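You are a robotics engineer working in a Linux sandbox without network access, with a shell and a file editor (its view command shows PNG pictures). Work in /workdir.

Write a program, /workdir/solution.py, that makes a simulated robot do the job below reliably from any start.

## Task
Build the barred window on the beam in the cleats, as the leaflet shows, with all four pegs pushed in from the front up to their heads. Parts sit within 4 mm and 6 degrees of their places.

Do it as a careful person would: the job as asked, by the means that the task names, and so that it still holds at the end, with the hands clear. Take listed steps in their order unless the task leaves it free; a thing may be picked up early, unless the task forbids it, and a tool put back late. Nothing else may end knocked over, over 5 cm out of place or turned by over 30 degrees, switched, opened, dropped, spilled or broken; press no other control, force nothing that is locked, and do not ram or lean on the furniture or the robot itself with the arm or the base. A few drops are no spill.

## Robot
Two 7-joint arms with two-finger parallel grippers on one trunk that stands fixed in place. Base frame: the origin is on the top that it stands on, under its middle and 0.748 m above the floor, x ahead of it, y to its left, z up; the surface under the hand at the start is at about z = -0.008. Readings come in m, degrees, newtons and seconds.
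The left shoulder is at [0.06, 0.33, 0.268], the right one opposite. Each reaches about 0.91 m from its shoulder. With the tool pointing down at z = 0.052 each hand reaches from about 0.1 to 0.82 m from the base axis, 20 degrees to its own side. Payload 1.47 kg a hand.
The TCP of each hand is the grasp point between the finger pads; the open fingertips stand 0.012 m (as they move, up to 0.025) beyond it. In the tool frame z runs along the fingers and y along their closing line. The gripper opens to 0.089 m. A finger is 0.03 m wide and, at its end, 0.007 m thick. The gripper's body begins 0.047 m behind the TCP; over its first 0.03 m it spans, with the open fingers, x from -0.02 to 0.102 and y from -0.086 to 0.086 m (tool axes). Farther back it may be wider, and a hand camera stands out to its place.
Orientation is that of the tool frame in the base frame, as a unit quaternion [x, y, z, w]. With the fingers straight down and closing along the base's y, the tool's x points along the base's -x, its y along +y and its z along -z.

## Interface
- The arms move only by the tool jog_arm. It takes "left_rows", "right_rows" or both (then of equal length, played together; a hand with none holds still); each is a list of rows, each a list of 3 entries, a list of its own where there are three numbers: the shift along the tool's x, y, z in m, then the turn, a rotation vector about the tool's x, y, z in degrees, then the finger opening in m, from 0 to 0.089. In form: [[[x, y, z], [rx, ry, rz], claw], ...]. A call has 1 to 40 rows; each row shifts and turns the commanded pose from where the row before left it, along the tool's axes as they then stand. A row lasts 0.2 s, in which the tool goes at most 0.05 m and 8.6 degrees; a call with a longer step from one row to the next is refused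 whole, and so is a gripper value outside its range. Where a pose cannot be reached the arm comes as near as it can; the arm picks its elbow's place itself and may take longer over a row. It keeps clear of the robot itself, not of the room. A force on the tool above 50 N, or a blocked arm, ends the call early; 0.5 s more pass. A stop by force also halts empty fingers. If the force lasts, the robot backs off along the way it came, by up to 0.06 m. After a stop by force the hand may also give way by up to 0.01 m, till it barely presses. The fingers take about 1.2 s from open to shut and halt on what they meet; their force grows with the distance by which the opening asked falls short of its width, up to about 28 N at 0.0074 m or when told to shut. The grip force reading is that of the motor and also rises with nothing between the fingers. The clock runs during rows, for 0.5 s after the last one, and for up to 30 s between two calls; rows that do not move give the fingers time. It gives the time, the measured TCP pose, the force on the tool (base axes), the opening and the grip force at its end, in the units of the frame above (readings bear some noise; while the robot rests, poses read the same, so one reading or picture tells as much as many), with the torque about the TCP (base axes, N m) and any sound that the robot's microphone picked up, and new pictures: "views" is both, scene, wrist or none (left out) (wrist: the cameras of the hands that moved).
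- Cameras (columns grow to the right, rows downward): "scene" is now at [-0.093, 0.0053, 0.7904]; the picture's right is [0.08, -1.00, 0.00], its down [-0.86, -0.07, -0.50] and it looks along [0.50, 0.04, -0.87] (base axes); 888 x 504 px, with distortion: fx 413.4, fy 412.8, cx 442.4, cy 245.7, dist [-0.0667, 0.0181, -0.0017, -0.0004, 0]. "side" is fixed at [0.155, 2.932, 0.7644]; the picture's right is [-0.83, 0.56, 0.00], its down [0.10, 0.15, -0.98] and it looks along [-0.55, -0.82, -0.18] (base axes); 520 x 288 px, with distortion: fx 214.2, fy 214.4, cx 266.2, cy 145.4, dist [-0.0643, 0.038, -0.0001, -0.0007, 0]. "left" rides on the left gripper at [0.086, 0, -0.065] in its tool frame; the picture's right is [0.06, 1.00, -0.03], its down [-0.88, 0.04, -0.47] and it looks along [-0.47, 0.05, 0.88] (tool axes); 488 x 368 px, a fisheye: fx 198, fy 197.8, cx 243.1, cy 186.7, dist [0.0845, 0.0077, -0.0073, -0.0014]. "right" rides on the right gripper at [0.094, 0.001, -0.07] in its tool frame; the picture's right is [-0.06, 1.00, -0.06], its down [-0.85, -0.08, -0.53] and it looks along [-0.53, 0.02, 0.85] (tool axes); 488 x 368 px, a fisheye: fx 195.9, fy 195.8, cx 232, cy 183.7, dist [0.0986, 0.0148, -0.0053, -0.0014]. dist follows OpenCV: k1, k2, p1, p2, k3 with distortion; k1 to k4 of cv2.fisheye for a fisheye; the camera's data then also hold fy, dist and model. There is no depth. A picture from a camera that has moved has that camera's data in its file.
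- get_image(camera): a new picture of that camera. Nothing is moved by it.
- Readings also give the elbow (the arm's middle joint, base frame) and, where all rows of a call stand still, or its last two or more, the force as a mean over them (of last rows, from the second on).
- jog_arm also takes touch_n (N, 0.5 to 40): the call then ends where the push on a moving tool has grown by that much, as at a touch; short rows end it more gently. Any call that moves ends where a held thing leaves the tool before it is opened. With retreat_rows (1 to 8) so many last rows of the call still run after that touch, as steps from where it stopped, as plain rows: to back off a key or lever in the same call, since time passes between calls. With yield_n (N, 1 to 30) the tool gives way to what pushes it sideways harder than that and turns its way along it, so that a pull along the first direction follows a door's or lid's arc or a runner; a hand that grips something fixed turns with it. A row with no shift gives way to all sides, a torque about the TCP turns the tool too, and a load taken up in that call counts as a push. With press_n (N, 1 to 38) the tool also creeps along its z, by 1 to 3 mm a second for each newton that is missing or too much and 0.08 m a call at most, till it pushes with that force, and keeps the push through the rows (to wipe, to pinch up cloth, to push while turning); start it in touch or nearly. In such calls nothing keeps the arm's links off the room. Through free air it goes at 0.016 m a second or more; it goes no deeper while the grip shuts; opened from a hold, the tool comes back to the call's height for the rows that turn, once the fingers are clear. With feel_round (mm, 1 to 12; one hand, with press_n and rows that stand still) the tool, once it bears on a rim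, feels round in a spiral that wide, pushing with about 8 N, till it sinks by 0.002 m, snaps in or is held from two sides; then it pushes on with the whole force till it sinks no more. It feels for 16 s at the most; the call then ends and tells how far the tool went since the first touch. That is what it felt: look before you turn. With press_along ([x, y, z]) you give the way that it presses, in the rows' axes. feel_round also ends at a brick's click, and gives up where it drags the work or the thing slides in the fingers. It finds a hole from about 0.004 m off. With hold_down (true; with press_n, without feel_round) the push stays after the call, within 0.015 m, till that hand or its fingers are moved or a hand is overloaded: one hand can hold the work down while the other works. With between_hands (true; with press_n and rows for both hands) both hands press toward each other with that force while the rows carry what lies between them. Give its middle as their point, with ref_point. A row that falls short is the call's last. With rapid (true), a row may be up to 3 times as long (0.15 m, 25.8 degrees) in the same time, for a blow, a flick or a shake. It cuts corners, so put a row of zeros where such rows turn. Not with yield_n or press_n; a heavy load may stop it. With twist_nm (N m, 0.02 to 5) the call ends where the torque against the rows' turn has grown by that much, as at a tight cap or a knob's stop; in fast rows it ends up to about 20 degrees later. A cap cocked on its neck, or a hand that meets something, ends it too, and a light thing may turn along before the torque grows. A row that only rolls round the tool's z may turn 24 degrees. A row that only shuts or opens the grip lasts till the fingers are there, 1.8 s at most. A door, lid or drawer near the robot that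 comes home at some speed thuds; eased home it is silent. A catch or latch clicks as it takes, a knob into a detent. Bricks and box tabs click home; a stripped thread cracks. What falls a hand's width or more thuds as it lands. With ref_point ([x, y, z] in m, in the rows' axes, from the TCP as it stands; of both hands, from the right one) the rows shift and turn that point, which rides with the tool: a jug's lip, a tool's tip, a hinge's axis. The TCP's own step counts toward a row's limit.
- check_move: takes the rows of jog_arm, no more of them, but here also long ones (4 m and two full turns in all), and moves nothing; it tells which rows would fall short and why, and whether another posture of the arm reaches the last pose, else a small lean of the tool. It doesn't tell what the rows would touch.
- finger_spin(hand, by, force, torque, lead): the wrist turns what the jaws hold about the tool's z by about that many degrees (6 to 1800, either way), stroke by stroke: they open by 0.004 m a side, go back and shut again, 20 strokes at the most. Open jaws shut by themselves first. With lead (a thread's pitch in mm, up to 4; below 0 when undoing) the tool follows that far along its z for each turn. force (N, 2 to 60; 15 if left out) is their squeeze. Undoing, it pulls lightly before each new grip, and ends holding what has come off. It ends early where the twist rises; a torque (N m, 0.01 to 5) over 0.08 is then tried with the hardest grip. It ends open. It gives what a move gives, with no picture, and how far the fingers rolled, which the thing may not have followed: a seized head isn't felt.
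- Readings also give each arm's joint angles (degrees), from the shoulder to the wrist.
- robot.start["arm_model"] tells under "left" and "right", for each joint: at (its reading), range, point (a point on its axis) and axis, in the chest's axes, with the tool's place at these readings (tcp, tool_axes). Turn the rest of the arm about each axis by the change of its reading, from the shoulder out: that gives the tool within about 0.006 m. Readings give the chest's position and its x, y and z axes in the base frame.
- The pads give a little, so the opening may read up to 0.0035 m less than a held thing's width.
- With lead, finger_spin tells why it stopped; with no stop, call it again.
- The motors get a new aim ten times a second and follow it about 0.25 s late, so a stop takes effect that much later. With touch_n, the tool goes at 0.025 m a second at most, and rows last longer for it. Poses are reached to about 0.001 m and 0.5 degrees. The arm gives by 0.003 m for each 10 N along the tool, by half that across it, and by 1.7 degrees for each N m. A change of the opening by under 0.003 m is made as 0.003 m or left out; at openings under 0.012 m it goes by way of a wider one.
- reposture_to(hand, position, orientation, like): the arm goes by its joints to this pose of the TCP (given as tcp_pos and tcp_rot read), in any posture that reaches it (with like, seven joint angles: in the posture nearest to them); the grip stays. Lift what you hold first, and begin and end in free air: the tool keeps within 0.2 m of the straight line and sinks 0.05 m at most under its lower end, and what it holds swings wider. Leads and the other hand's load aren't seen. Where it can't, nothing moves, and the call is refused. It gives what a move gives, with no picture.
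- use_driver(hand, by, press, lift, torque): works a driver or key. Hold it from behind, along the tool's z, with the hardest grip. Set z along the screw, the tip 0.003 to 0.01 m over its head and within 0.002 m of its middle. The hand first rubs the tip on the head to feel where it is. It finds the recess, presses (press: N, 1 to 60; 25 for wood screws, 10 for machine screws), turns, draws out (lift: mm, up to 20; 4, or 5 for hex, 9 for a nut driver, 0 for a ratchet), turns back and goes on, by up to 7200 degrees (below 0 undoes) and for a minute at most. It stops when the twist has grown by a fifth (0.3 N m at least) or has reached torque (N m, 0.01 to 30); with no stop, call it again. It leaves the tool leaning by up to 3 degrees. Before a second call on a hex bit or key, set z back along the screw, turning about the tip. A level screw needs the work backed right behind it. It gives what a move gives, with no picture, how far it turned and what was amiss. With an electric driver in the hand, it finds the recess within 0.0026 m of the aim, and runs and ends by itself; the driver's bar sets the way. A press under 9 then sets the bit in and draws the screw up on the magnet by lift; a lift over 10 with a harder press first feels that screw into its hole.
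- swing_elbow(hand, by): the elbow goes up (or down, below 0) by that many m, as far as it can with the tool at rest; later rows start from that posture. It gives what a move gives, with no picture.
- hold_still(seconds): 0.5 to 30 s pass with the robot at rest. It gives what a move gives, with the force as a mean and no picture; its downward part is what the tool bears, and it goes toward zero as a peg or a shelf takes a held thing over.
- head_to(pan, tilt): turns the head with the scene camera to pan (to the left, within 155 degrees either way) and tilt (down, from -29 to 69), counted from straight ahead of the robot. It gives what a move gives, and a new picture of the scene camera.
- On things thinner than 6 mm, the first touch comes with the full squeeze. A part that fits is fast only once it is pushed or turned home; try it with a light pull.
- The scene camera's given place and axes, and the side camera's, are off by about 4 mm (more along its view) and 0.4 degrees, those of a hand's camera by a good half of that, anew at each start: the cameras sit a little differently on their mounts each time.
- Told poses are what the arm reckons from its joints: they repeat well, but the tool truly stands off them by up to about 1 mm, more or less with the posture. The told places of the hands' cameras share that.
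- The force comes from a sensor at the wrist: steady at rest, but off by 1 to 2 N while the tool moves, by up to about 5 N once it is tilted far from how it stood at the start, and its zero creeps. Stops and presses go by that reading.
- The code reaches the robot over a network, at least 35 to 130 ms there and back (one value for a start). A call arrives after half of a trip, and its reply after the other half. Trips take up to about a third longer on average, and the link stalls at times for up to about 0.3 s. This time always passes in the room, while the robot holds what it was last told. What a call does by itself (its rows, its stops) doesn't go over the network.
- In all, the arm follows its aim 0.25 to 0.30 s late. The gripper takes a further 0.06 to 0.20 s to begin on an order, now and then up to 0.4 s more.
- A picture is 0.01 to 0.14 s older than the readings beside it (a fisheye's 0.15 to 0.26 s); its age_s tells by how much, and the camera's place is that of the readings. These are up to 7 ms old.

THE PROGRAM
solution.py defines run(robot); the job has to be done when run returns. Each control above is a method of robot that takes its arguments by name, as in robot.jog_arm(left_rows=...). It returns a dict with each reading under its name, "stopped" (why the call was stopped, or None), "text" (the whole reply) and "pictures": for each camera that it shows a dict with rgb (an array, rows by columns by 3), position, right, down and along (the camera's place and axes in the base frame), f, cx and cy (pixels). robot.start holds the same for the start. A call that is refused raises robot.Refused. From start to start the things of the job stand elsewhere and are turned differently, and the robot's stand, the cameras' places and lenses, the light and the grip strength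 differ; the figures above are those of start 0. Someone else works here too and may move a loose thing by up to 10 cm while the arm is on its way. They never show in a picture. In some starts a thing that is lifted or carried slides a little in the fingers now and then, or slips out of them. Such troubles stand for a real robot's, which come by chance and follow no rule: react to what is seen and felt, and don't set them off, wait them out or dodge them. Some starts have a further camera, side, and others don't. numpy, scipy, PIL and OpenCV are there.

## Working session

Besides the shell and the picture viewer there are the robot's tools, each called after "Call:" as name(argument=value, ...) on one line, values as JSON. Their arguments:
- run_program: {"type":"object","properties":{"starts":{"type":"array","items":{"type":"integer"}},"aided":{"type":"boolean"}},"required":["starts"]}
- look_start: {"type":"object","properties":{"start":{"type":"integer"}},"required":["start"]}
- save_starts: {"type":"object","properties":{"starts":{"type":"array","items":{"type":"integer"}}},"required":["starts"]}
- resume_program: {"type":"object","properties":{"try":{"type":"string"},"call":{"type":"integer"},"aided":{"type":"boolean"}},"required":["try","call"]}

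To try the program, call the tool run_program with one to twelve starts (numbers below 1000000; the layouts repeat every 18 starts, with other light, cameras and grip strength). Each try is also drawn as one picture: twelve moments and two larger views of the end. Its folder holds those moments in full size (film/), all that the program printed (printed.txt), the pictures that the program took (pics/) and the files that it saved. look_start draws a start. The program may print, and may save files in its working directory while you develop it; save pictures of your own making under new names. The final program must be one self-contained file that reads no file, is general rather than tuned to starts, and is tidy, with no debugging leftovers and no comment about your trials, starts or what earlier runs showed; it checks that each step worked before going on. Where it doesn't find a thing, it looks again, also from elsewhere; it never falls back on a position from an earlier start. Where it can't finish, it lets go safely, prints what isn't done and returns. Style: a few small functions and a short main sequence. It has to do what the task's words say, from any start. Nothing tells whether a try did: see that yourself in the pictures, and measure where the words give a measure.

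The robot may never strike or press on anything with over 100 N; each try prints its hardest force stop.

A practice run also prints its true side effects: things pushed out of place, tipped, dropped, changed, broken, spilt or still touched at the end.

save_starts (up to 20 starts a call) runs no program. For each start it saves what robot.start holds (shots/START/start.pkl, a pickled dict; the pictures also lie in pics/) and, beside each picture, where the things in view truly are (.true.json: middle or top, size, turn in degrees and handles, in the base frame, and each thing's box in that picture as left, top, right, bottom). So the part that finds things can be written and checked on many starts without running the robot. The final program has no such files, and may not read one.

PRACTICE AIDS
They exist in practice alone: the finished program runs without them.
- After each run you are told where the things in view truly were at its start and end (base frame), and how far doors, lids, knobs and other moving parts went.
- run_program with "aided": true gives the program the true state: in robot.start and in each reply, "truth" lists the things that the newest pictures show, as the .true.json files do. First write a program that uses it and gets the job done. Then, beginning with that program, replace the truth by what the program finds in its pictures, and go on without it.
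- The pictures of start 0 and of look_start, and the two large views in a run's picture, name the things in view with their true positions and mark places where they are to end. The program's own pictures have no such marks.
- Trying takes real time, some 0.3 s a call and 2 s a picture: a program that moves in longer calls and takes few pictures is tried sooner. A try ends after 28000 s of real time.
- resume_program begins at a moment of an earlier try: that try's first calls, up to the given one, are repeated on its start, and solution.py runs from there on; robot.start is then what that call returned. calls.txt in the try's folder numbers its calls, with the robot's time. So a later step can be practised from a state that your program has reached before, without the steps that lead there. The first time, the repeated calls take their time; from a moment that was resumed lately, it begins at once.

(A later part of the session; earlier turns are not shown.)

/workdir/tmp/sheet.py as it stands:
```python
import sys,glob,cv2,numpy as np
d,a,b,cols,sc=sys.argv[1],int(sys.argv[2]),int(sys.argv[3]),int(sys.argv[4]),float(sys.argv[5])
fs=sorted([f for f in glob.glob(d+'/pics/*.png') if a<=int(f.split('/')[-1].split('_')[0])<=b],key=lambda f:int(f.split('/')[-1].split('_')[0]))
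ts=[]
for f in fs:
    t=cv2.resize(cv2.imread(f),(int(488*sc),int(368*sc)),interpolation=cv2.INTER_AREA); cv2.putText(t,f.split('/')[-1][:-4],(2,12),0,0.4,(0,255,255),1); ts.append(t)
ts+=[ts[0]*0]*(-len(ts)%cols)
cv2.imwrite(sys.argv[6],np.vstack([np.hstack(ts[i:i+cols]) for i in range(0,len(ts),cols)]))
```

Call:
run_program(starts=[172,173,174,175,176,177,178,179,180,181,182,183])

```text
start 172: the program ran to its end; ended at 2429 s after 1478 calls; force stops 1, the hardest at 50 N; side effects: none; picture: runs/058_start172/film.png
truly, at the start (base frame, m): teak window post middle [0.334, -0.297, 0.106], turned -27.0 degrees; teak window post middle [0.367, -0.528, 0.016], turned -100.0 degrees; grey window bar middle [0.322, 0.337, 0.101], turned 115.0 degrees; grey window bar middle [0.385, 0.326, 0.101], turned -8.0 degrees; grey window bar middle [0.448, 0.315, 0.101], turned -143.0 degrees; grey window bar middle [0.309, 0.269, 0.101], turned 147.0 degrees; grey window bar middle [0.373, 0.258, 0.101], turned -24.0 degrees; grey window bar middle [0.436, 0.247, 0.101], turned -162.0 degrees; black bar collar middle [0.133, -0.18, 0.015], turned -158.0 degrees; black bar collar middle [0.233, -0.208, 0.024], turned -115.0 degrees; black tie strap middle [0.503, 0.071, 0.019], turned 88.0 degrees; black bar collar middle [0.15, -0.451, 0.024], turned -39.0 degrees; black bar collar middle [0.179, -0.429, 0.024], turned 104.0 degrees; black tie strap middle [0.454, -0.231, 0.019], turned -116.0 degrees; teak top beam middle [0.407, -0.063, 0.022], turned 81.0 degrees; bamboo peg middle [0.256, 0.042, 0.01], turned -53.0 degrees
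truly, at the end (base frame, m): teak window post middle [0.349, 0.111, 0.116], turned 80.0 degrees; teak window post middle [0.292, -0.21, 0.116], turned -100.0 degrees; grey window bar middle [0.339, 0.056, 0.115], turned 118.0 degrees; grey window bar middle [0.324, -0.028, 0.115], turned -67.0 degrees; grey window bar middle [0.331, 0.014, 0.115], turned -166.0 degrees; grey window bar middle [0.309, -0.112, 0.115], turned 155.0 degrees; grey window bar middle [0.302, -0.154, 0.115], turned -62.0 degrees; grey window bar middle [0.317, -0.07, 0.115], turned -164.0 degrees; black bar collar middle [0.303, -0.154, 0.063], turned -135.0 degrees; black bar collar middle [0.339, 0.056, 0.063], turned -59.0 degrees; black tie strap middle [0.321, -0.049, 0.088], turned 80.0 degrees; black bar collar middle [0.339, 0.056, 0.113], turned 60.0 degrees; black bar collar middle [0.303, -0.154, 0.113], turned 148.0 degrees; black tie strap middle [0.321, -0.05, 0.137], turned -100.0 degrees; teak top beam middle [0.32, -0.049, 0.21], turned 80.0 degrees; bamboo peg middle [0.339, 0.113, 0.206], turned -99.0 degrees

start 173: the program ran to its end; ended at 2492 s after 1525 calls; force stops 0; side effects: none; picture: runs/058_start173/film.png
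truly, at the start (base frame, m): teak window post middle [0.499, -0.549, 0.112], turned 105.0 degrees; teak window post middle [0.557, -0.794, 0.024], turned -150.0 degrees; grey window bar middle [0.215, 0.102, 0.107], turned -148.0 degrees; grey window bar middle [0.278, 0.115, 0.107], turned -23.0 degrees; grey window bar middle [0.342, 0.128, 0.107], turned 158.0 degrees; grey window bar middle [0.229, 0.034, 0.107], turned 146.0 degrees; grey window bar middle [0.293, 0.047, 0.107], turned -28.0 degrees; grey window bar middle [0.356, 0.06, 0.107], turned 152.0 degrees; black bar collar middle [0.34, -0.457, 0.03], turned -20.0 degrees; black bar collar middle [0.199, -0.476, 0.021], turned 52.0 degrees; black tie strap middle [0.487, -0.078, 0.025], turned 105.0 degrees; black bar collar middle [0.364, -0.676, 0.03], turned 157.0 degrees; black bar collar middle [0.398, -0.664, 0.03], turned -138.0 degrees; black tie strap middle [0.554, -0.378, 0.025], turned -86.0 degrees; teak top beam middle [0.446, -0.232, 0.028], turned 99.0 degrees; bamboo peg middle [0.273, -0.193, 0.016], turned -29.0 degrees
truly, at the end (base frame, m): teak window post middle [0.325, -0.099, 0.122], turned 102.0 degrees; teak window post middle [0.392, -0.42, 0.122], turned -78.0 degrees; grey window bar middle [0.345, -0.197, 0.121], turned -104.0 degrees; grey window bar middle [0.354, -0.239, 0.121], turned 38.0 degrees; grey window bar middle [0.336, -0.155, 0.121], turned 174.0 degrees; grey window bar middle [0.371, -0.322, 0.121], turned 147.0 degrees; grey window bar middle [0.381, -0.364, 0.121], turned -70.0 degrees; grey window bar middle [0.362, -0.28, 0.121], turned 150.0 degrees; black bar collar middle [0.381, -0.364, 0.119], turned -2.0 degrees; black bar collar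 middle [0.337, -0.154, 0.069], turned 26.0 degrees; black tie strap middle [0.359, -0.26, 0.094], turned 102.0 degrees; black bar collar middle [0.337, -0.155, 0.119], turned 177.0 degrees; black bar collar middle [0.381, -0.364, 0.069], turned -68.0 degrees; black tie strap middle [0.359, -0.26, 0.144], turned -78.0 degrees; teak top beam middle [0.358, -0.26, 0.216], turned 102.0 degrees; bamboo peg middle [0.316, -0.101, 0.031], turned -78.0 degrees

start 174: the program ran to its end; ended at 1922 s after 1261 calls; force stops 0; side effects: none; picture: runs/058_start174/film.png
truly, at the start (base frame, m): teak window post middle [0.423, -0.196, 0.102], turned -6.0 degrees; teak window post middle [0.561, -0.289, 0.017], turned 109.0 degrees; grey window bar middle [0.185, 0.395, 0.097], turned 31.0 degrees; grey window bar middle [0.247, 0.409, 0.097], turned 9.0 degrees; grey window bar middle [0.309, 0.422, 0.097], turned -34.0 degrees; grey window bar middle [0.2, 0.329, 0.097], turned 77.0 degrees; grey window bar middle [0.262, 0.342, 0.097], turned 57.0 degrees; grey window bar middle [0.323, 0.355, 0.097], turned -174.0 degrees; black bar collar middle [0.294, -0.26, 0.021], turned -47.0 degrees; black bar collar middle [0.26, -0.103, 0.021], turned 91.0 degrees; black tie strap middle [0.451, 0.22, 0.016], turned 108.0 degrees; black bar collar middle [0.159, -0.373, 0.012], turned 17.0 degrees; black bar collar middle [0.406, -0.361, 0.021], turned 139.0 degrees; black tie strap middle [0.515, -0.066, 0.016], turned -75.0 degrees; teak top beam middle [0.424, 0.051, 0.019], turned 100.0 degrees; bamboo peg middle [0.222, 0.117, 0.007], turned -83.0 degrees
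truly, at the end (base frame, m): teak window post middle [0.294, 0.199, 0.112], turned 102.0 degrees; teak window post middle [0.362, -0.115, 0.112], turned 102.0 degrees; grey window bar middle [0.306, 0.145, 0.111], turned -72.0 degrees; grey window bar middle [0.323, 0.063, 0.111], turned -52.0 degrees; grey window bar middle [0.314, 0.104, 0.111], turned -49.0 degrees; grey window bar middle [0.341, -0.019, 0.111], turned 121.0 degrees; grey window bar middle [0.35, -0.06, 0.111], turned 13.0 degrees; grey window bar middle [0.332, 0.022, 0.111], turned -176.0 degrees; black bar collar middle [0.35, -0.06, 0.06], turned -106.0 degrees; black bar collar middle [0.306, 0.145, 0.06], turned 151.0 degrees; black tie strap middle [0.329, 0.042, 0.133], turned 102.0 degrees; black bar collar middle [0.351, -0.06, 0.109], turned 110.0 degrees; black bar collar middle [0.306, 0.145, 0.109], turned 132.0 degrees; black tie strap middle [0.328, 0.042, 0.084], turned -78.0 degrees; teak top beam middle [0.328, 0.042, 0.204], turned 102.0 degrees; bamboo peg middle [0.285, 0.198, 0.022], turned -78.0 degrees

start 175: the program ran to its end; ended at 2023 s after 1341 calls; force stops 0; side effects: none; picture: runs/058_start175/film.png
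truly, at the start (base frame, m): teak window post middle [0.378, -0.187, 0.1], turned 20.0 degrees; teak window post middle [0.42, -0.308, 0.1], turned -53.0 degrees; grey window bar middle [0.316, 0.427, 0.095], turned -161.0 degrees; grey window bar middle [0.377, 0.421, 0.095], turned -30.0 degrees; grey window bar middle [0.438, 0.414, 0.095], turned 152.0 degrees; grey window bar middle [0.309, 0.362, 0.095], turned -140.0 degrees; grey window bar middle [0.37, 0.355, 0.095], turned 148.0 degrees; grey window bar middle [0.431, 0.349, 0.095], turned 51.0 degrees; black bar collar middle [0.112, -0.12, 0.013], turned -4.0 degrees; black bar collar middle [0.214, -0.106, 0.021], turned -131.0 degrees; black tie strap middle [0.508, 0.184, 0.016], turned 86.0 degrees; black bar collar middle [0.229, -0.331, 0.021], turned -146.0 degrees; black bar collar middle [0.287, -0.275, 0.021], turned 80.0 degrees; black tie strap middle [0.481, -0.1, 0.016], turned -98.0 degrees; teak top beam middle [0.417, 0.061, 0.019], turned 87.0 degrees; bamboo peg middle [0.278, 0.156, 0.008], turned -93.0 degrees
truly, at the end (base frame, m): teak window post middle [0.359, 0.214, 0.109], turned 84.0 degrees; teak window post middle [0.326, -0.097, 0.109], turned -96.0 degrees; grey window bar middle [0.353, 0.16, 0.108], turned 103.0 degrees; grey window bar middle [0.344, 0.079, 0.108], turned -111.0 degrees; grey window bar middle [0.349, 0.119, 0.108], turned 133.0 degrees; grey window bar middle [0.34, 0.039, 0.108], turned -141.0 degrees; grey window bar middle [0.332, -0.042, 0.108], turned 101.0 degrees; grey window bar middle [0.336, -0.002, 0.108], turned 48.0 degrees; black bar collar middle [0.332, -0.043, 0.059], turned 55.0 degrees; black bar collar middle [0.354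, 0.16, 0.059], turned -69.0 degrees; black tie strap middle [0.343, 0.058, 0.13], turned 84.0 degrees; black bar collar middle [0.332, -0.043, 0.106], turned 170.0 degrees; black bar collar middle [0.354, 0.16, 0.106], turned 65.0 degrees; black tie strap middle [0.343, 0.059, 0.083], turned -96.0 degrees; teak top beam middle [0.342, 0.058, 0.199], turned 84.0 degrees; bamboo peg middle [0.35, 0.215, 0.023], turned -96.0 degrees

start 176: the program did not end by itself; ended at 1810 s after 1052 calls; force stops 0; side effects: none; picture: runs/058_start176/film.png
truly, at the start (base frame, m): teak window post middle [0.329, -0.147, 0.051], turned 82.0 degrees; teak window post middle [0.425, -0.252, 0.049], turned 125.0 degrees; grey window bar middle [0.185, 0.448, 0.093], turned 128.0 degrees; grey window bar middle [0.245, 0.456, 0.093], turned -55.0 degrees; grey window bar middle [0.304, 0.463, 0.093], turned -1.0 degrees; grey window bar middle [0.193, 0.383, 0.093], turned 40.0 degrees; grey window bar middle [0.253, 0.391, 0.093], turned -75.0 degrees; grey window bar middle [0.313, 0.399, 0.093], turned -89.0 degrees; black bar collar middle [0.27, -0.159, 0.02], turned -172.0 degrees; black bar collar middle [0.176, -0.081, 0.012], turned 103.0 degrees; black tie strap middle [0.422, 0.268, 0.016], turned -85.0 degrees; black bar collar middle [0.238, -0.349, 0.012], turned -109.0 degrees; black bar collar middle [0.343, -0.292, 0.02], turned 79.0 degrees; black tie strap middle [0.462, -0.027, 0.016], turned 84.0 degrees; teak top beam middle [0.383, 0.103, 0.018], turned 96.0 degrees; bamboo peg middle [0.209, 0.179, 0.007], turned -113.0 degrees
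truly, at the end (base frame, m): teak window post middle [0.311, -0.051, 0.107], turned 97.0 degrees; teak window post middle [0.271, 0.253, 0.107], turned -83.0 degrees; grey window bar middle [0.283, 0.161, 0.106], turned 128.0 degrees; grey window bar middle [0.288, 0.121, 0.106], turned -145.0 degrees; grey window bar middle [0.278, 0.2, 0.106], turned -104.0 degrees; grey window bar middle [0.294, 0.081, 0.106], turned 85.0 degrees; grey window bar middle [0.304, 0.002, 0.106], turned -124.0 degrees; grey window bar middle [0.299, 0.042, 0.106], turned -90.0 degrees; black bar collar middle [0.304, 0.002, 0.057], turned -2.0 degrees; black bar collar middle [0.278, 0.2, 0.057], turned 175.0 degrees; black tie strap middle [0.291, 0.101, 0.081], turned -82.0 degrees; black bar collar middle [0.304, 0.002, 0.104], turned -123.0 degrees; black bar collar middle [0.278, 0.2, 0.104], turned 58.0 degrees; black tie strap middle [0.292, 0.1, 0.127], turned 97.0 degrees; teak top beam middle [0.291, 0.101, 0.195], turned 97.0 degrees; bamboo peg middle [0.209, 0.179, 0.007], turned -113.0 degrees

start 177: the program ran to its end; ended at 1930 s after 1293 calls; force stops 0; side effects: none; picture: runs/058_start177/film.png
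truly, at the start (base frame, m): teak window post middle [0.407, -0.192, 0.099], turned 80.0 degrees; teak window post middle [0.294, -0.484, 0.009], turned -109.0 degrees; grey window bar middle [0.346, 0.414, 0.095], turned 10.0 degrees; grey window bar middle [0.406, 0.404, 0.095], turned 56.0 degrees; grey window bar middle [0.467, 0.393, 0.095], turned 158.0 degrees; grey window bar middle [0.335, 0.349, 0.095], turned 148.0 degrees; grey window bar middle [0.395, 0.339, 0.095], turned -8.0 degrees; grey window bar middle [0.456, 0.328, 0.095], turned -105.0 degrees; black bar collar middle [0.233, -0.181, 0.021], turned -80.0 degrees; black bar collar middle [0.142, -0.105, 0.013], turned 15.0 degrees; black tie strap middle [0.519, 0.161, 0.016], turned 86.0 degrees; black bar collar middle [0.187, -0.368, 0.013], turned -171.0 degrees; black bar collar middle [0.248, -0.396, 0.001], turned 169.0 degrees; black tie strap middle [0.477, -0.13, 0.016], turned 79.0 degrees; teak top beam middle [0.427, 0.038, 0.019], turned 85.0 degrees; bamboo peg middle [0.289, 0.144, 0.008], turned -119.0 degrees
truly, at the end (base frame, m): teak window post middle [0.374, 0.198, 0.109], turned 80.0 degrees; teak window post middle [0.321, -0.109, 0.109], turned -100.0 degrees; grey window bar middle [0.365, 0.145, 0.108], turned -84.0 degrees; grey window bar middle [0.351, 0.065, 0.108], turned -23.0 degrees; grey window bar middle [0.358, 0.105, 0.108], turned 145.0 degrees; grey window bar middle [0.344, 0.025, 0.108], turned 154.0 degrees; grey window bar middle [0.33, -0.055, 0.108], turned -54.0 degrees; grey window bar middle [0.337, -0.015, 0.108], turned -109.0 degrees; black bar collar middle [0.33, -0.055, 0.059], turned -31.0 degrees; black bar collar middle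 [0.365, 0.145, 0.059], turned 86.0 degrees; black tie strap middle [0.348, 0.044, 0.13], turned 80.0 degrees; black bar collar middle [0.366, 0.145, 0.106], turned -165.0 degrees; black bar collar middle [0.331, -0.055, 0.106], turned -73.0 degrees; black tie strap middle [0.348, 0.045, 0.082], turned 80.0 degrees; teak top beam middle [0.348, 0.045, 0.199], turned 80.0 degrees; bamboo peg middle [0.365, 0.2, 0.023], turned -100.0 degrees

start 178: the program ran to its end; ended at 2596 s after 1550 calls; force stops 0; side effects: none; picture: runs/058_start178/film.png
truly, at the start (base frame, m): teak window post middle [0.446, -0.672, 0.109], turned 124.0 degrees; teak window post middle [0.565, -0.624, 0.109], turned 65.0 degrees; grey window bar middle [0.189, 0.033, 0.104], turned 175.0 degrees; grey window bar middle [0.251, 0.047, 0.104], turned -36.0 degrees; grey window bar middle [0.312, 0.061, 0.104], turned 0.0 degrees; grey window bar middle [0.204, -0.034, 0.104], turned -9.0 degrees; grey window bar middle [0.266, -0.02, 0.104], turned -117.0 degrees; grey window bar middle [0.328, -0.006, 0.104], turned 93.0 degrees; black bar collar middle [0.309, -0.586, 0.028], turned 85.0 degrees; black bar collar middle [0.094, -0.443, 0.019], turned -104.0 degrees; black tie strap middle [0.455, -0.137, 0.023], turned -77.0 degrees; black bar collar middle [0.36, -0.711, 0.028], turned 169.0 degrees; black bar collar middle [0.236, -0.766, 0.019], turned 174.0 degrees; black tie strap middle [0.526, -0.436, 0.023], turned -96.0 degrees; teak top beam middle [0.427, -0.297, 0.026], turned 100.0 degrees; bamboo peg middle [0.241, -0.248, 0.014], turned -138.0 degrees
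truly, at the end (base frame, m): teak window post middle [0.301, -0.162, 0.118], turned -77.0 degrees; teak window post middle [0.372, -0.475, 0.118], turned 103.0 degrees; grey window bar middle [0.323, -0.257, 0.117], turned -123.0 degrees; grey window bar middle [0.332, -0.298, 0.117], turned -150.0 degrees; grey window bar middle [0.313, -0.216, 0.117], turned 28.0 degrees; grey window bar middle [0.35, -0.38, 0.117], turned -5.0 degrees; grey window bar middle [0.36, -0.42, 0.117], turned -154.0 degrees; grey window bar middle [0.341, -0.339, 0.117], turned 90.0 degrees; black bar collar middle [0.314, -0.216, 0.067], turned 156.0 degrees; black bar collar middle [0.361, -0.421, 0.116], turned 2.0 degrees; black tie strap middle [0.337, -0.318, 0.091], turned -77.0 degrees; black bar collar middle [0.361, -0.42, 0.067], turned 168.0 degrees; black bar collar middle [0.314, -0.216, 0.116], turned -163.0 degrees; black tie strap middle [0.337, -0.317, 0.14], turned -77.0 degrees; teak top beam middle [0.337, -0.318, 0.211], turned 103.0 degrees; bamboo peg middle [0.292, -0.163, 0.029], turned -77.0 degrees

start 179: the program ran to its end; ended at 1914 s after 1122 calls; force stops 0; side effects: none; picture: runs/058_start179/film.png
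truly, at the start (base frame, m): teak window post middle [0.412, -0.175, 0.024], turned 81.0 degrees; teak window post middle [0.273, -0.295, 0.022], turned -19.0 degrees; grey window bar middle [0.29, 0.606, 0.1], turned -106.0 degrees; grey window bar middle [0.351, 0.601, 0.1], turned 83.0 degrees; grey window bar middle [0.411, 0.597, 0.1], turned -96.0 degrees; grey window bar middle [0.285, 0.541, 0.1], turned -84.0 degrees; grey window bar middle [0.346, 0.536, 0.1], turned 50.0 degrees; grey window bar middle [0.406, 0.531, 0.1], turned 66.0 degrees; black bar collar middle [0.121, 0.069, 0.019], turned 102.0 degrees; black tie strap middle [0.492, 0.375, 0.023], turned -74.0 degrees; black bar collar middle [0.148, -0.13, 0.019], turned -34.0 degrees; black bar collar middle [0.266, -0.129, 0.028], turned -78.0 degrees; black tie strap middle [0.465, 0.09, 0.023], turned 82.0 degrees; teak top beam middle [0.4, 0.24, 0.026], turned 90.0 degrees; bamboo peg middle [0.26, 0.329, 0.015], turned -126.0 degrees; bamboo peg middle [0.257, 0.284, 0.015], turned -71.0 degrees
truly, at the end (base frame, m): teak window post middle [0.182, 0.734, 0.015], turned 50.0 degrees; teak window post middle [0.335, 0.396, 0.114], turned 86.0 degrees; grey window bar middle [0.29, 0.606, 0.1], turned -106.0 degrees; grey window bar middle [0.351, 0.601, 0.1], turned 83.0 degrees; grey window bar middle [0.411, 0.596, 0.1], turned -96.0 degrees; grey window bar middle [0.285, 0.541, 0.1], turned -84.0 degrees; grey window bar middle [0.346, 0.536, 0.1], turned 50.0 degrees; grey window bar middle [0.406, 0.531, 0.1], turned 66.0 degrees; black bar collar middle [0.121, 0.069, 0.019], turned 102.0 degrees; black bar collar middle [0.058, 0.227, 0.019], turned -43.0 degrees; black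 tie strap middle [0.492, 0.375, 0.023], turned -74.0 degrees; black bar collar middle [0.148, -0.13, 0.019], turned -34.0 degrees; black bar collar middle [0.266, -0.129, 0.028], turned -78.0 degrees; black tie strap middle [0.465, 0.09, 0.023], turned 82.0 degrees; teak top beam middle [0.401, 0.24, 0.026], turned 90.0 degrees; bamboo peg middle [0.261, 0.329, 0.015], turned -126.0 degrees
Not done (a step kept failing): post, bar, bar, bar, bar, bar, bar, collar, collar, collar, collar, strap, strap, top beam, peg, peg, peg, peg

start 180: the program ran to its end; ended at 4229 s after 2492 calls; force stops 0; side effects: none; picture: runs/058_start180/film.png
truly, at the start (base frame, m): teak window post middle [0.41, -0.361, 0.014], turned 97.0 degrees; teak window post middle [0.457, -0.246, 0.098], turned -16.0 degrees; grey window bar middle [0.192, 0.405, 0.094], turned 6.0 degrees; grey window bar middle [0.251, 0.413, 0.094], turned -21.0 degrees; grey window bar middle [0.311, 0.421, 0.094], turned -139.0 degrees; grey window bar middle [0.2, 0.341, 0.094], turned 45.0 degrees; grey window bar middle [0.26, 0.349, 0.094], turned 179.0 degrees; grey window bar middle [0.32, 0.357, 0.094], turned 177.0 degrees; black bar collar middle [0.186, -0.09, 0.013], turned 59.0 degrees; black bar collar middle [0.226, -0.157, 0.021], turned -131.0 degrees; black tie strap middle [0.432, 0.22, 0.017], turned 113.0 degrees; black bar collar middle [0.245, -0.309, 0.021], turned -7.0 degrees; black bar collar middle [0.29, -0.33, 0.021], turned -52.0 degrees; black tie strap middle [0.467, -0.064, 0.017], turned -74.0 degrees; teak top beam middle [0.381, 0.06, 0.019], turned 99.0 degrees; bamboo peg middle [0.214, 0.146, 0.008], turned -140.0 degrees
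truly, at the end (base frame, m): teak window post middle [0.32, -0.092, 0.108], turned 97.0 degrees; teak window post middle [0.28, 0.211, 0.108], turned 98.0 degrees; grey window bar middle [0.287, 0.158, 0.107], turned 31.0 degrees; grey window bar middle [0.297, 0.079, 0.107], turned -80.0 degrees; grey window bar middle [0.292, 0.119, 0.107], turned -157.0 degrees; grey window bar middle [0.302, 0.039, 0.107], turned 176.0 degrees; grey window bar middle [0.313, -0.039, 0.107], turned 134.0 degrees; grey window bar middle [0.307, 0.0, 0.107], turned 175.0 degrees; black bar collar middle [0.288, 0.158, 0.058], turned 56.0 degrees; black bar collar middle [0.313, -0.039, 0.058], turned -132.0 degrees; black tie strap middle [0.301, 0.059, 0.128], turned 97.0 degrees; black bar collar middle [0.313, -0.039, 0.105], turned 59.0 degrees; black bar collar middle [0.288, 0.158, 0.105], turned 1.0 degrees; black tie strap middle [0.301, 0.059, 0.082], turned -83.0 degrees; teak top beam middle [0.3, 0.059, 0.196], turned 97.0 degrees; bamboo peg middle [0.272, 0.21, 0.192], turned -83.0 degrees
Not done (a step kept failing): peg

start 181: the program ran to its end; ended at 2027 s after 1288 calls; force stops 0; side effects: none; picture: runs/058_start181/film.png
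truly, at the start (base frame, m): teak window post middle [0.471, -0.131, 0.022], turned -158.0 degrees; teak window post middle [0.347, -0.284, 0.013], turned -72.0 degrees; grey window bar middle [0.209, 0.535, 0.1], turned 138.0 degrees; grey window bar middle [0.271, 0.536, 0.1], turned 149.0 degrees; grey window bar middle [0.334, 0.537, 0.1], turned -171.0 degrees; grey window bar middle [0.21, 0.468, 0.1], turned 156.0 degrees; grey window bar middle [0.272, 0.469, 0.1], turned -47.0 degrees; grey window bar middle [0.335, 0.47, 0.1], turned 96.0 degrees; black bar collar middle [0.198, -0.049, 0.025], turned 160.0 degrees; black bar collar middle [0.082, -0.033, 0.017], turned 142.0 degrees; black tie strap middle [0.435, 0.317, 0.021], turned 87.0 degrees; black bar collar middle [0.179, -0.242, 0.025], turned 72.0 degrees; black bar collar middle [0.265, -0.187, 0.025], turned 132.0 degrees; black tie strap middle [0.441, 0.024, 0.021], turned -90.0 degrees; teak top beam middle [0.375, 0.17, 0.023], turned 86.0 degrees; bamboo peg middle [0.202, 0.255, 0.012], turned -102.0 degrees
truly, at the end (base frame, m): teak window post middle [0.282, 0.007, 0.115], turned -89.0 degrees; teak window post middle [0.277, 0.324, 0.115], turned 91.0 degrees; grey window bar middle [0.278, 0.269, 0.114], turned 128.0 degrees; grey window bar middle [0.279, 0.186, 0.114], turned 46.0 degrees; grey window bar middle [0.278, 0.228, 0.114], turned 171.0 degrees; grey window bar middle [0.28, 0.145, 0.114], turned 147.0 degrees; grey window bar middle [0.282, 0.062, 0.114], turned -97.0 degrees; grey window bar middle [0.281, 0.104, 0.114], turned 99.0 degrees; black bar collar middle [0.278, 0.269, 0.064], turned 78.0 degrees; black bar collar middle [0.282, 0.062, 0.112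], turned -109.0 degrees; black tie strap middle [0.281, 0.165, 0.136], turned 91.0 degrees; black bar collar middle [0.278, 0.269, 0.112], turned 70.0 degrees; black bar collar middle [0.282, 0.062, 0.064], turned 115.0 degrees; black tie strap middle [0.28, 0.165, 0.088], turned -89.0 degrees; teak top beam middle [0.28, 0.166, 0.206], turned 91.0 degrees; bamboo peg middle [0.268, 0.324, 0.027], turned -89.0 degrees

start 182: the program ran to its end; ended at 2228 s after 1447 calls; force stops 0; side effects: none; picture: runs/058_start182/film.png
truly, at the start (base frame, m): teak window post middle [0.631, -0.383, 0.017], turned -165.0 degrees; teak window post middle [0.368, -0.624, 0.015], turned 102.0 degrees; grey window bar middle [0.213, 0.168, 0.094], turned 120.0 degrees; grey window bar middle [0.271, 0.183, 0.094], turned -12.0 degrees; grey window bar middle [0.329, 0.198, 0.094], turned -158.0 degrees; grey window bar middle [0.229, 0.105, 0.094], turned -68.0 degrees; grey window bar middle [0.287, 0.12, 0.094], turned -99.0 degrees; grey window bar middle [0.346, 0.135, 0.094], turned 156.0 degrees; black bar collar middle [0.236, -0.386, 0.014], turned -61.0 degrees; black bar collar middle [0.369, -0.395, 0.022], turned -76.0 degrees; black tie strap middle [0.476, 0.012, 0.018], turned -84.0 degrees; black bar collar middle [0.409, -0.548, 0.022], turned -127.0 degrees; black bar collar middle [0.459, -0.512, 0.022], turned 158.0 degrees; black tie strap middle [0.541, -0.26, 0.018], turned 105.0 degrees; teak top beam middle [0.442, -0.131, 0.02], turned 103.0 degrees; bamboo peg middle [0.272, -0.091, 0.009], turned -88.0 degrees
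truly, at the end (base frame, m): teak window post middle [0.402, -0.309, 0.108], turned 104.0 degrees; teak window post middle [0.326, -0.014, 0.108], turned 104.0 degrees; grey window bar middle [0.349, -0.104, 0.107], turned 121.0 degrees; grey window bar middle [0.359, -0.142, 0.107], turned 32.0 degrees; grey window bar middle [0.339, -0.065, 0.107], turned 180.0 degrees; grey window bar middle [0.379, -0.219, 0.107], turned -84.0 degrees; grey window bar middle [0.389, -0.258, 0.107], turned -54.0 degrees; grey window bar middle [0.369, -0.181, 0.107], turned 155.0 degrees; black bar collar middle [0.339, -0.065, 0.059], turned -78.0 degrees; black bar collar middle [0.389, -0.257, 0.059], turned -36.0 degrees; black tie strap middle [0.364, -0.161, 0.082], turned -75.0 degrees; black bar collar middle [0.39, -0.257, 0.105], turned -137.0 degrees; black bar collar middle [0.339, -0.065, 0.105], turned -115.0 degrees; black tie strap middle [0.365, -0.161, 0.129], turned 105.0 degrees; teak top beam middle [0.364, -0.162, 0.196], turned 105.0 degrees; bamboo peg middle [0.317, -0.016, 0.024], turned -76.0 degrees

start 183: the program ran to its end; ended at 2193 s after 1443 calls; force stops 0; side effects: none; picture: runs/058_start183/film.png
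truly, at the start (base frame, m): teak window post middle [0.5, -0.453, 0.017], turned 106.0 degrees; teak window post middle [0.487, -0.278, 0.059], turned -80.0 degrees; grey window bar middle [0.189, 0.416, 0.104], turned -82.0 degrees; grey window bar middle [0.25, 0.429, 0.104], turned 103.0 degrees; grey window bar middle [0.311, 0.441, 0.104], turned 136.0 degrees; grey window bar middle [0.202, 0.351, 0.104], turned -72.0 degrees; grey window bar middle [0.263, 0.363, 0.104], turned -174.0 degrees; grey window bar middle [0.324, 0.375, 0.104], turned 15.0 degrees; black bar collar middle [0.292, -0.083, 0.03], turned 152.0 degrees; black bar collar middle [0.198, -0.088, 0.021], turned -15.0 degrees; black tie strap middle [0.451, 0.247, 0.025], turned -80.0 degrees; black bar collar middle [0.298, -0.282, 0.03], turned 165.0 degrees; black bar collar middle [0.319, -0.34, 0.03], turned -179.0 degrees; black tie strap middle [0.505, -0.048, 0.025], turned -79.0 degrees; teak top beam middle [0.411, 0.089, 0.028], turned 100.0 degrees; bamboo peg middle [0.22, 0.135, 0.015], turned -172.0 degrees
truly, at the end (base frame, m): teak window post middle [0.355, -0.088, 0.119], turned 101.0 degrees; teak window post middle [0.293, 0.222, 0.119], turned -79.0 degrees; grey window bar middle [0.312, 0.128, 0.118], turned -65.0 degrees; grey window bar middle [0.32, 0.088, 0.118], turned 44.0 degrees; grey window bar middle [0.304, 0.168, 0.118], turned 30.0 degrees; grey window bar middle [0.336, 0.007, 0.118], turned 51.0 degrees; grey window bar middle [0.345, -0.034, 0.118], turned 147.0 degrees; grey window bar middle [0.328, 0.047, 0.118], turned 17.0 degrees; black bar collar middle [0.346, -0.034, 0.116], turned -10.0 degrees; black bar collar middle [0.304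, 0.169, 0.068], turned 65.0 degrees; black tie strap middle [0.325, 0.068, 0.14], turned -78.0 degrees; black bar collar middle [0.345, -0.034, 0.068], turned -156.0 degrees; black bar collar middle [0.304, 0.169, 0.116], turned -176.0 degrees; black tie strap middle [0.325, 0.067, 0.092], turned -79.0 degrees; teak top beam middle [0.324, 0.067, 0.21], turned 101.0 degrees; bamboo peg middle [0.347, -0.089, 0.206], turned -78.0 degrees
```

```bash
cd /workdir; for s in 176 179 180; do d=runs/058_start$s; echo == $s $(stat -c %y $d | cut -c12-19) $(stat -c %y $d/solution.py | cut -c12-19); ls $d; cat $d/printed.txt; done; for d in runs/058_*; do echo -n "$(stat -c %y $d | cut -c12-16) "; done; echo; tail -42 runs/058_start176/calls.txt | awk '{printf "%s:%s:%s ", $1,$2,substr($4,1,3)}'; echo; for s in 176 180; do ls runs/058_start$s/pics/*.png | sed 's/.*\///;s/_left.png/L/;s/_right.png/R/' | sort -n | tail -$((s==176?25:190)) | tr '\n' ' '; echo; done; python tmp/sheet.py runs/058_start176 940 1200 5 0.6 tmp/m.png;  python tmp/sheet.py runs/058_start179 60 420 8 0.4 tmp/m2.png
```

```text
== 176 09:01:03 08:12:29
calls.txt
film
film.png
pics
printed.txt
solution.py
== 179 09:04:31 08:12:29
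calls.txt
film
film.png
pics
printed.txt
solution.py
Not done (a step kept failing): post, bar, bar, bar, bar, bar, bar, collar, collar, collar, collar, strap, strap, top beam, peg, peg, peg, peg
== 180 10:00:17 08:12:04
calls.txt
film
film.png
pics
printed.txt
solution.py
Not done (a step kept failing): peg
09:20 09:24 09:08 09:14 09:01 09:09 09:34 09:04 10:00 09:12 09:19 09:18 
1010:1752.6:jog 1011:1755.3:rep 1012:1755.4:che 1013:1756.6:jog 1014:1757.7:jog 1015:1758.1:che 1016:1759.0:jog 1017:1762.0:rep 1018:1762.0:che 1019:1764.5:jog 1020:1764.6:get 1021:1765.4:jog 1022:1767.8:jog 1023:1769.0:jog 1024:1770.3:jog 1025:1770.8:che 1026:1773.2:jog 1027:1777.1:rep 1028:1777.2:che 1029:1779.0:jog 1030:1780.8:jog 1031:1782.4:che 1032:1784.8:jog 1033:1787.2:jog 1034:1789.7:jog 1035:1792.3:jog 1036:1792.4:get 1037:1792.5:get 1038:1794.5:jog 1039:1796.8:jog 1040:1797.7:jog 1041:1798.5:jog 1042:1799.3:jog 1043:1800.2:jog 1044:1801.1:jog 1045:1801.9:jog 1046:1802.9:jog 1047:1803.9:jog 1048:1806.0:jog 1049:1807.8:che 1050:1810.2:jog 1051:1810.3:get 
923R 929R 938L 941L 944L 952R 958R 963R 975R 998R 999L 1018L 1026R 1033L 1038R 1047L 1050L 1055L 1060L 1064L 1069L 1082R 1098R 1099L 1113R 
1322L 1324R 1325L 1349L 1360R 1392L 1399R 1412R 1431L 1435L 1438L 1444L 1450L 1456L 1462L 1468L 1474L 1478R 1484L 1490L 1493L 1499L 1502R 1508R 1512R 1517R 1527L 1530L 1534L 1540L 1545L 1552L 1565R 1582R 1583L 1628L 1634R 1637L 1641R 1652L 1658L 1664L 1670L 1676L 1682L 1689L 1693L 1699L 1703R 1707L 1711L 1716L 1722L 1727R 1733R 1737R 1741R 1752L 1756L 1757L 1763L 1769L 1775L 1789R 1801R 1802L 1822L 1825R 1870L 1876R 1901L 1905L 1911L 1914L 1917L 1920L 1924L 1930L 1935L 1941R 1947L 1953L 1957L 1963L 1969R 1973R 1977R 1983R 1991L 1997L 2001L 2012R 2019R 2023R 2034L 2038L 2041L 2046L 2051L 2056L 2063L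 2067L 2072L 2078R 2084L 2090L 2094L 2100L 2106R 2112R 2116R 2122R 2130R 2134R 2140R 2149L 2154L 2159L 2177R 2181R 2185R 2194L 2200L 2204L 2213R 2218R 2223R 2227R 2233L 2236L 2240L 2246L 2252R 2258R 2262R 2268R 2277L 2280L 2284L 2288L 2289L 2290L 2301R 2305R 2309R 2318L 2322L 2325L 2333R 2339R 2344R 2348R 2354L 2358L 2363L 2369L 2373R 2379R 2383R 2389R 2394L 2400L 2406L 2413R 2416R 2422R 2441L 2446L 2452L 2464R 2470R 2475R 2479R 2486R 2490R 2494R 2499L 2503L 2507L 2513L 2519R 2522R 2526R 2532R 2538R 2541R 2547R 2556L 2562L 2568L 
```

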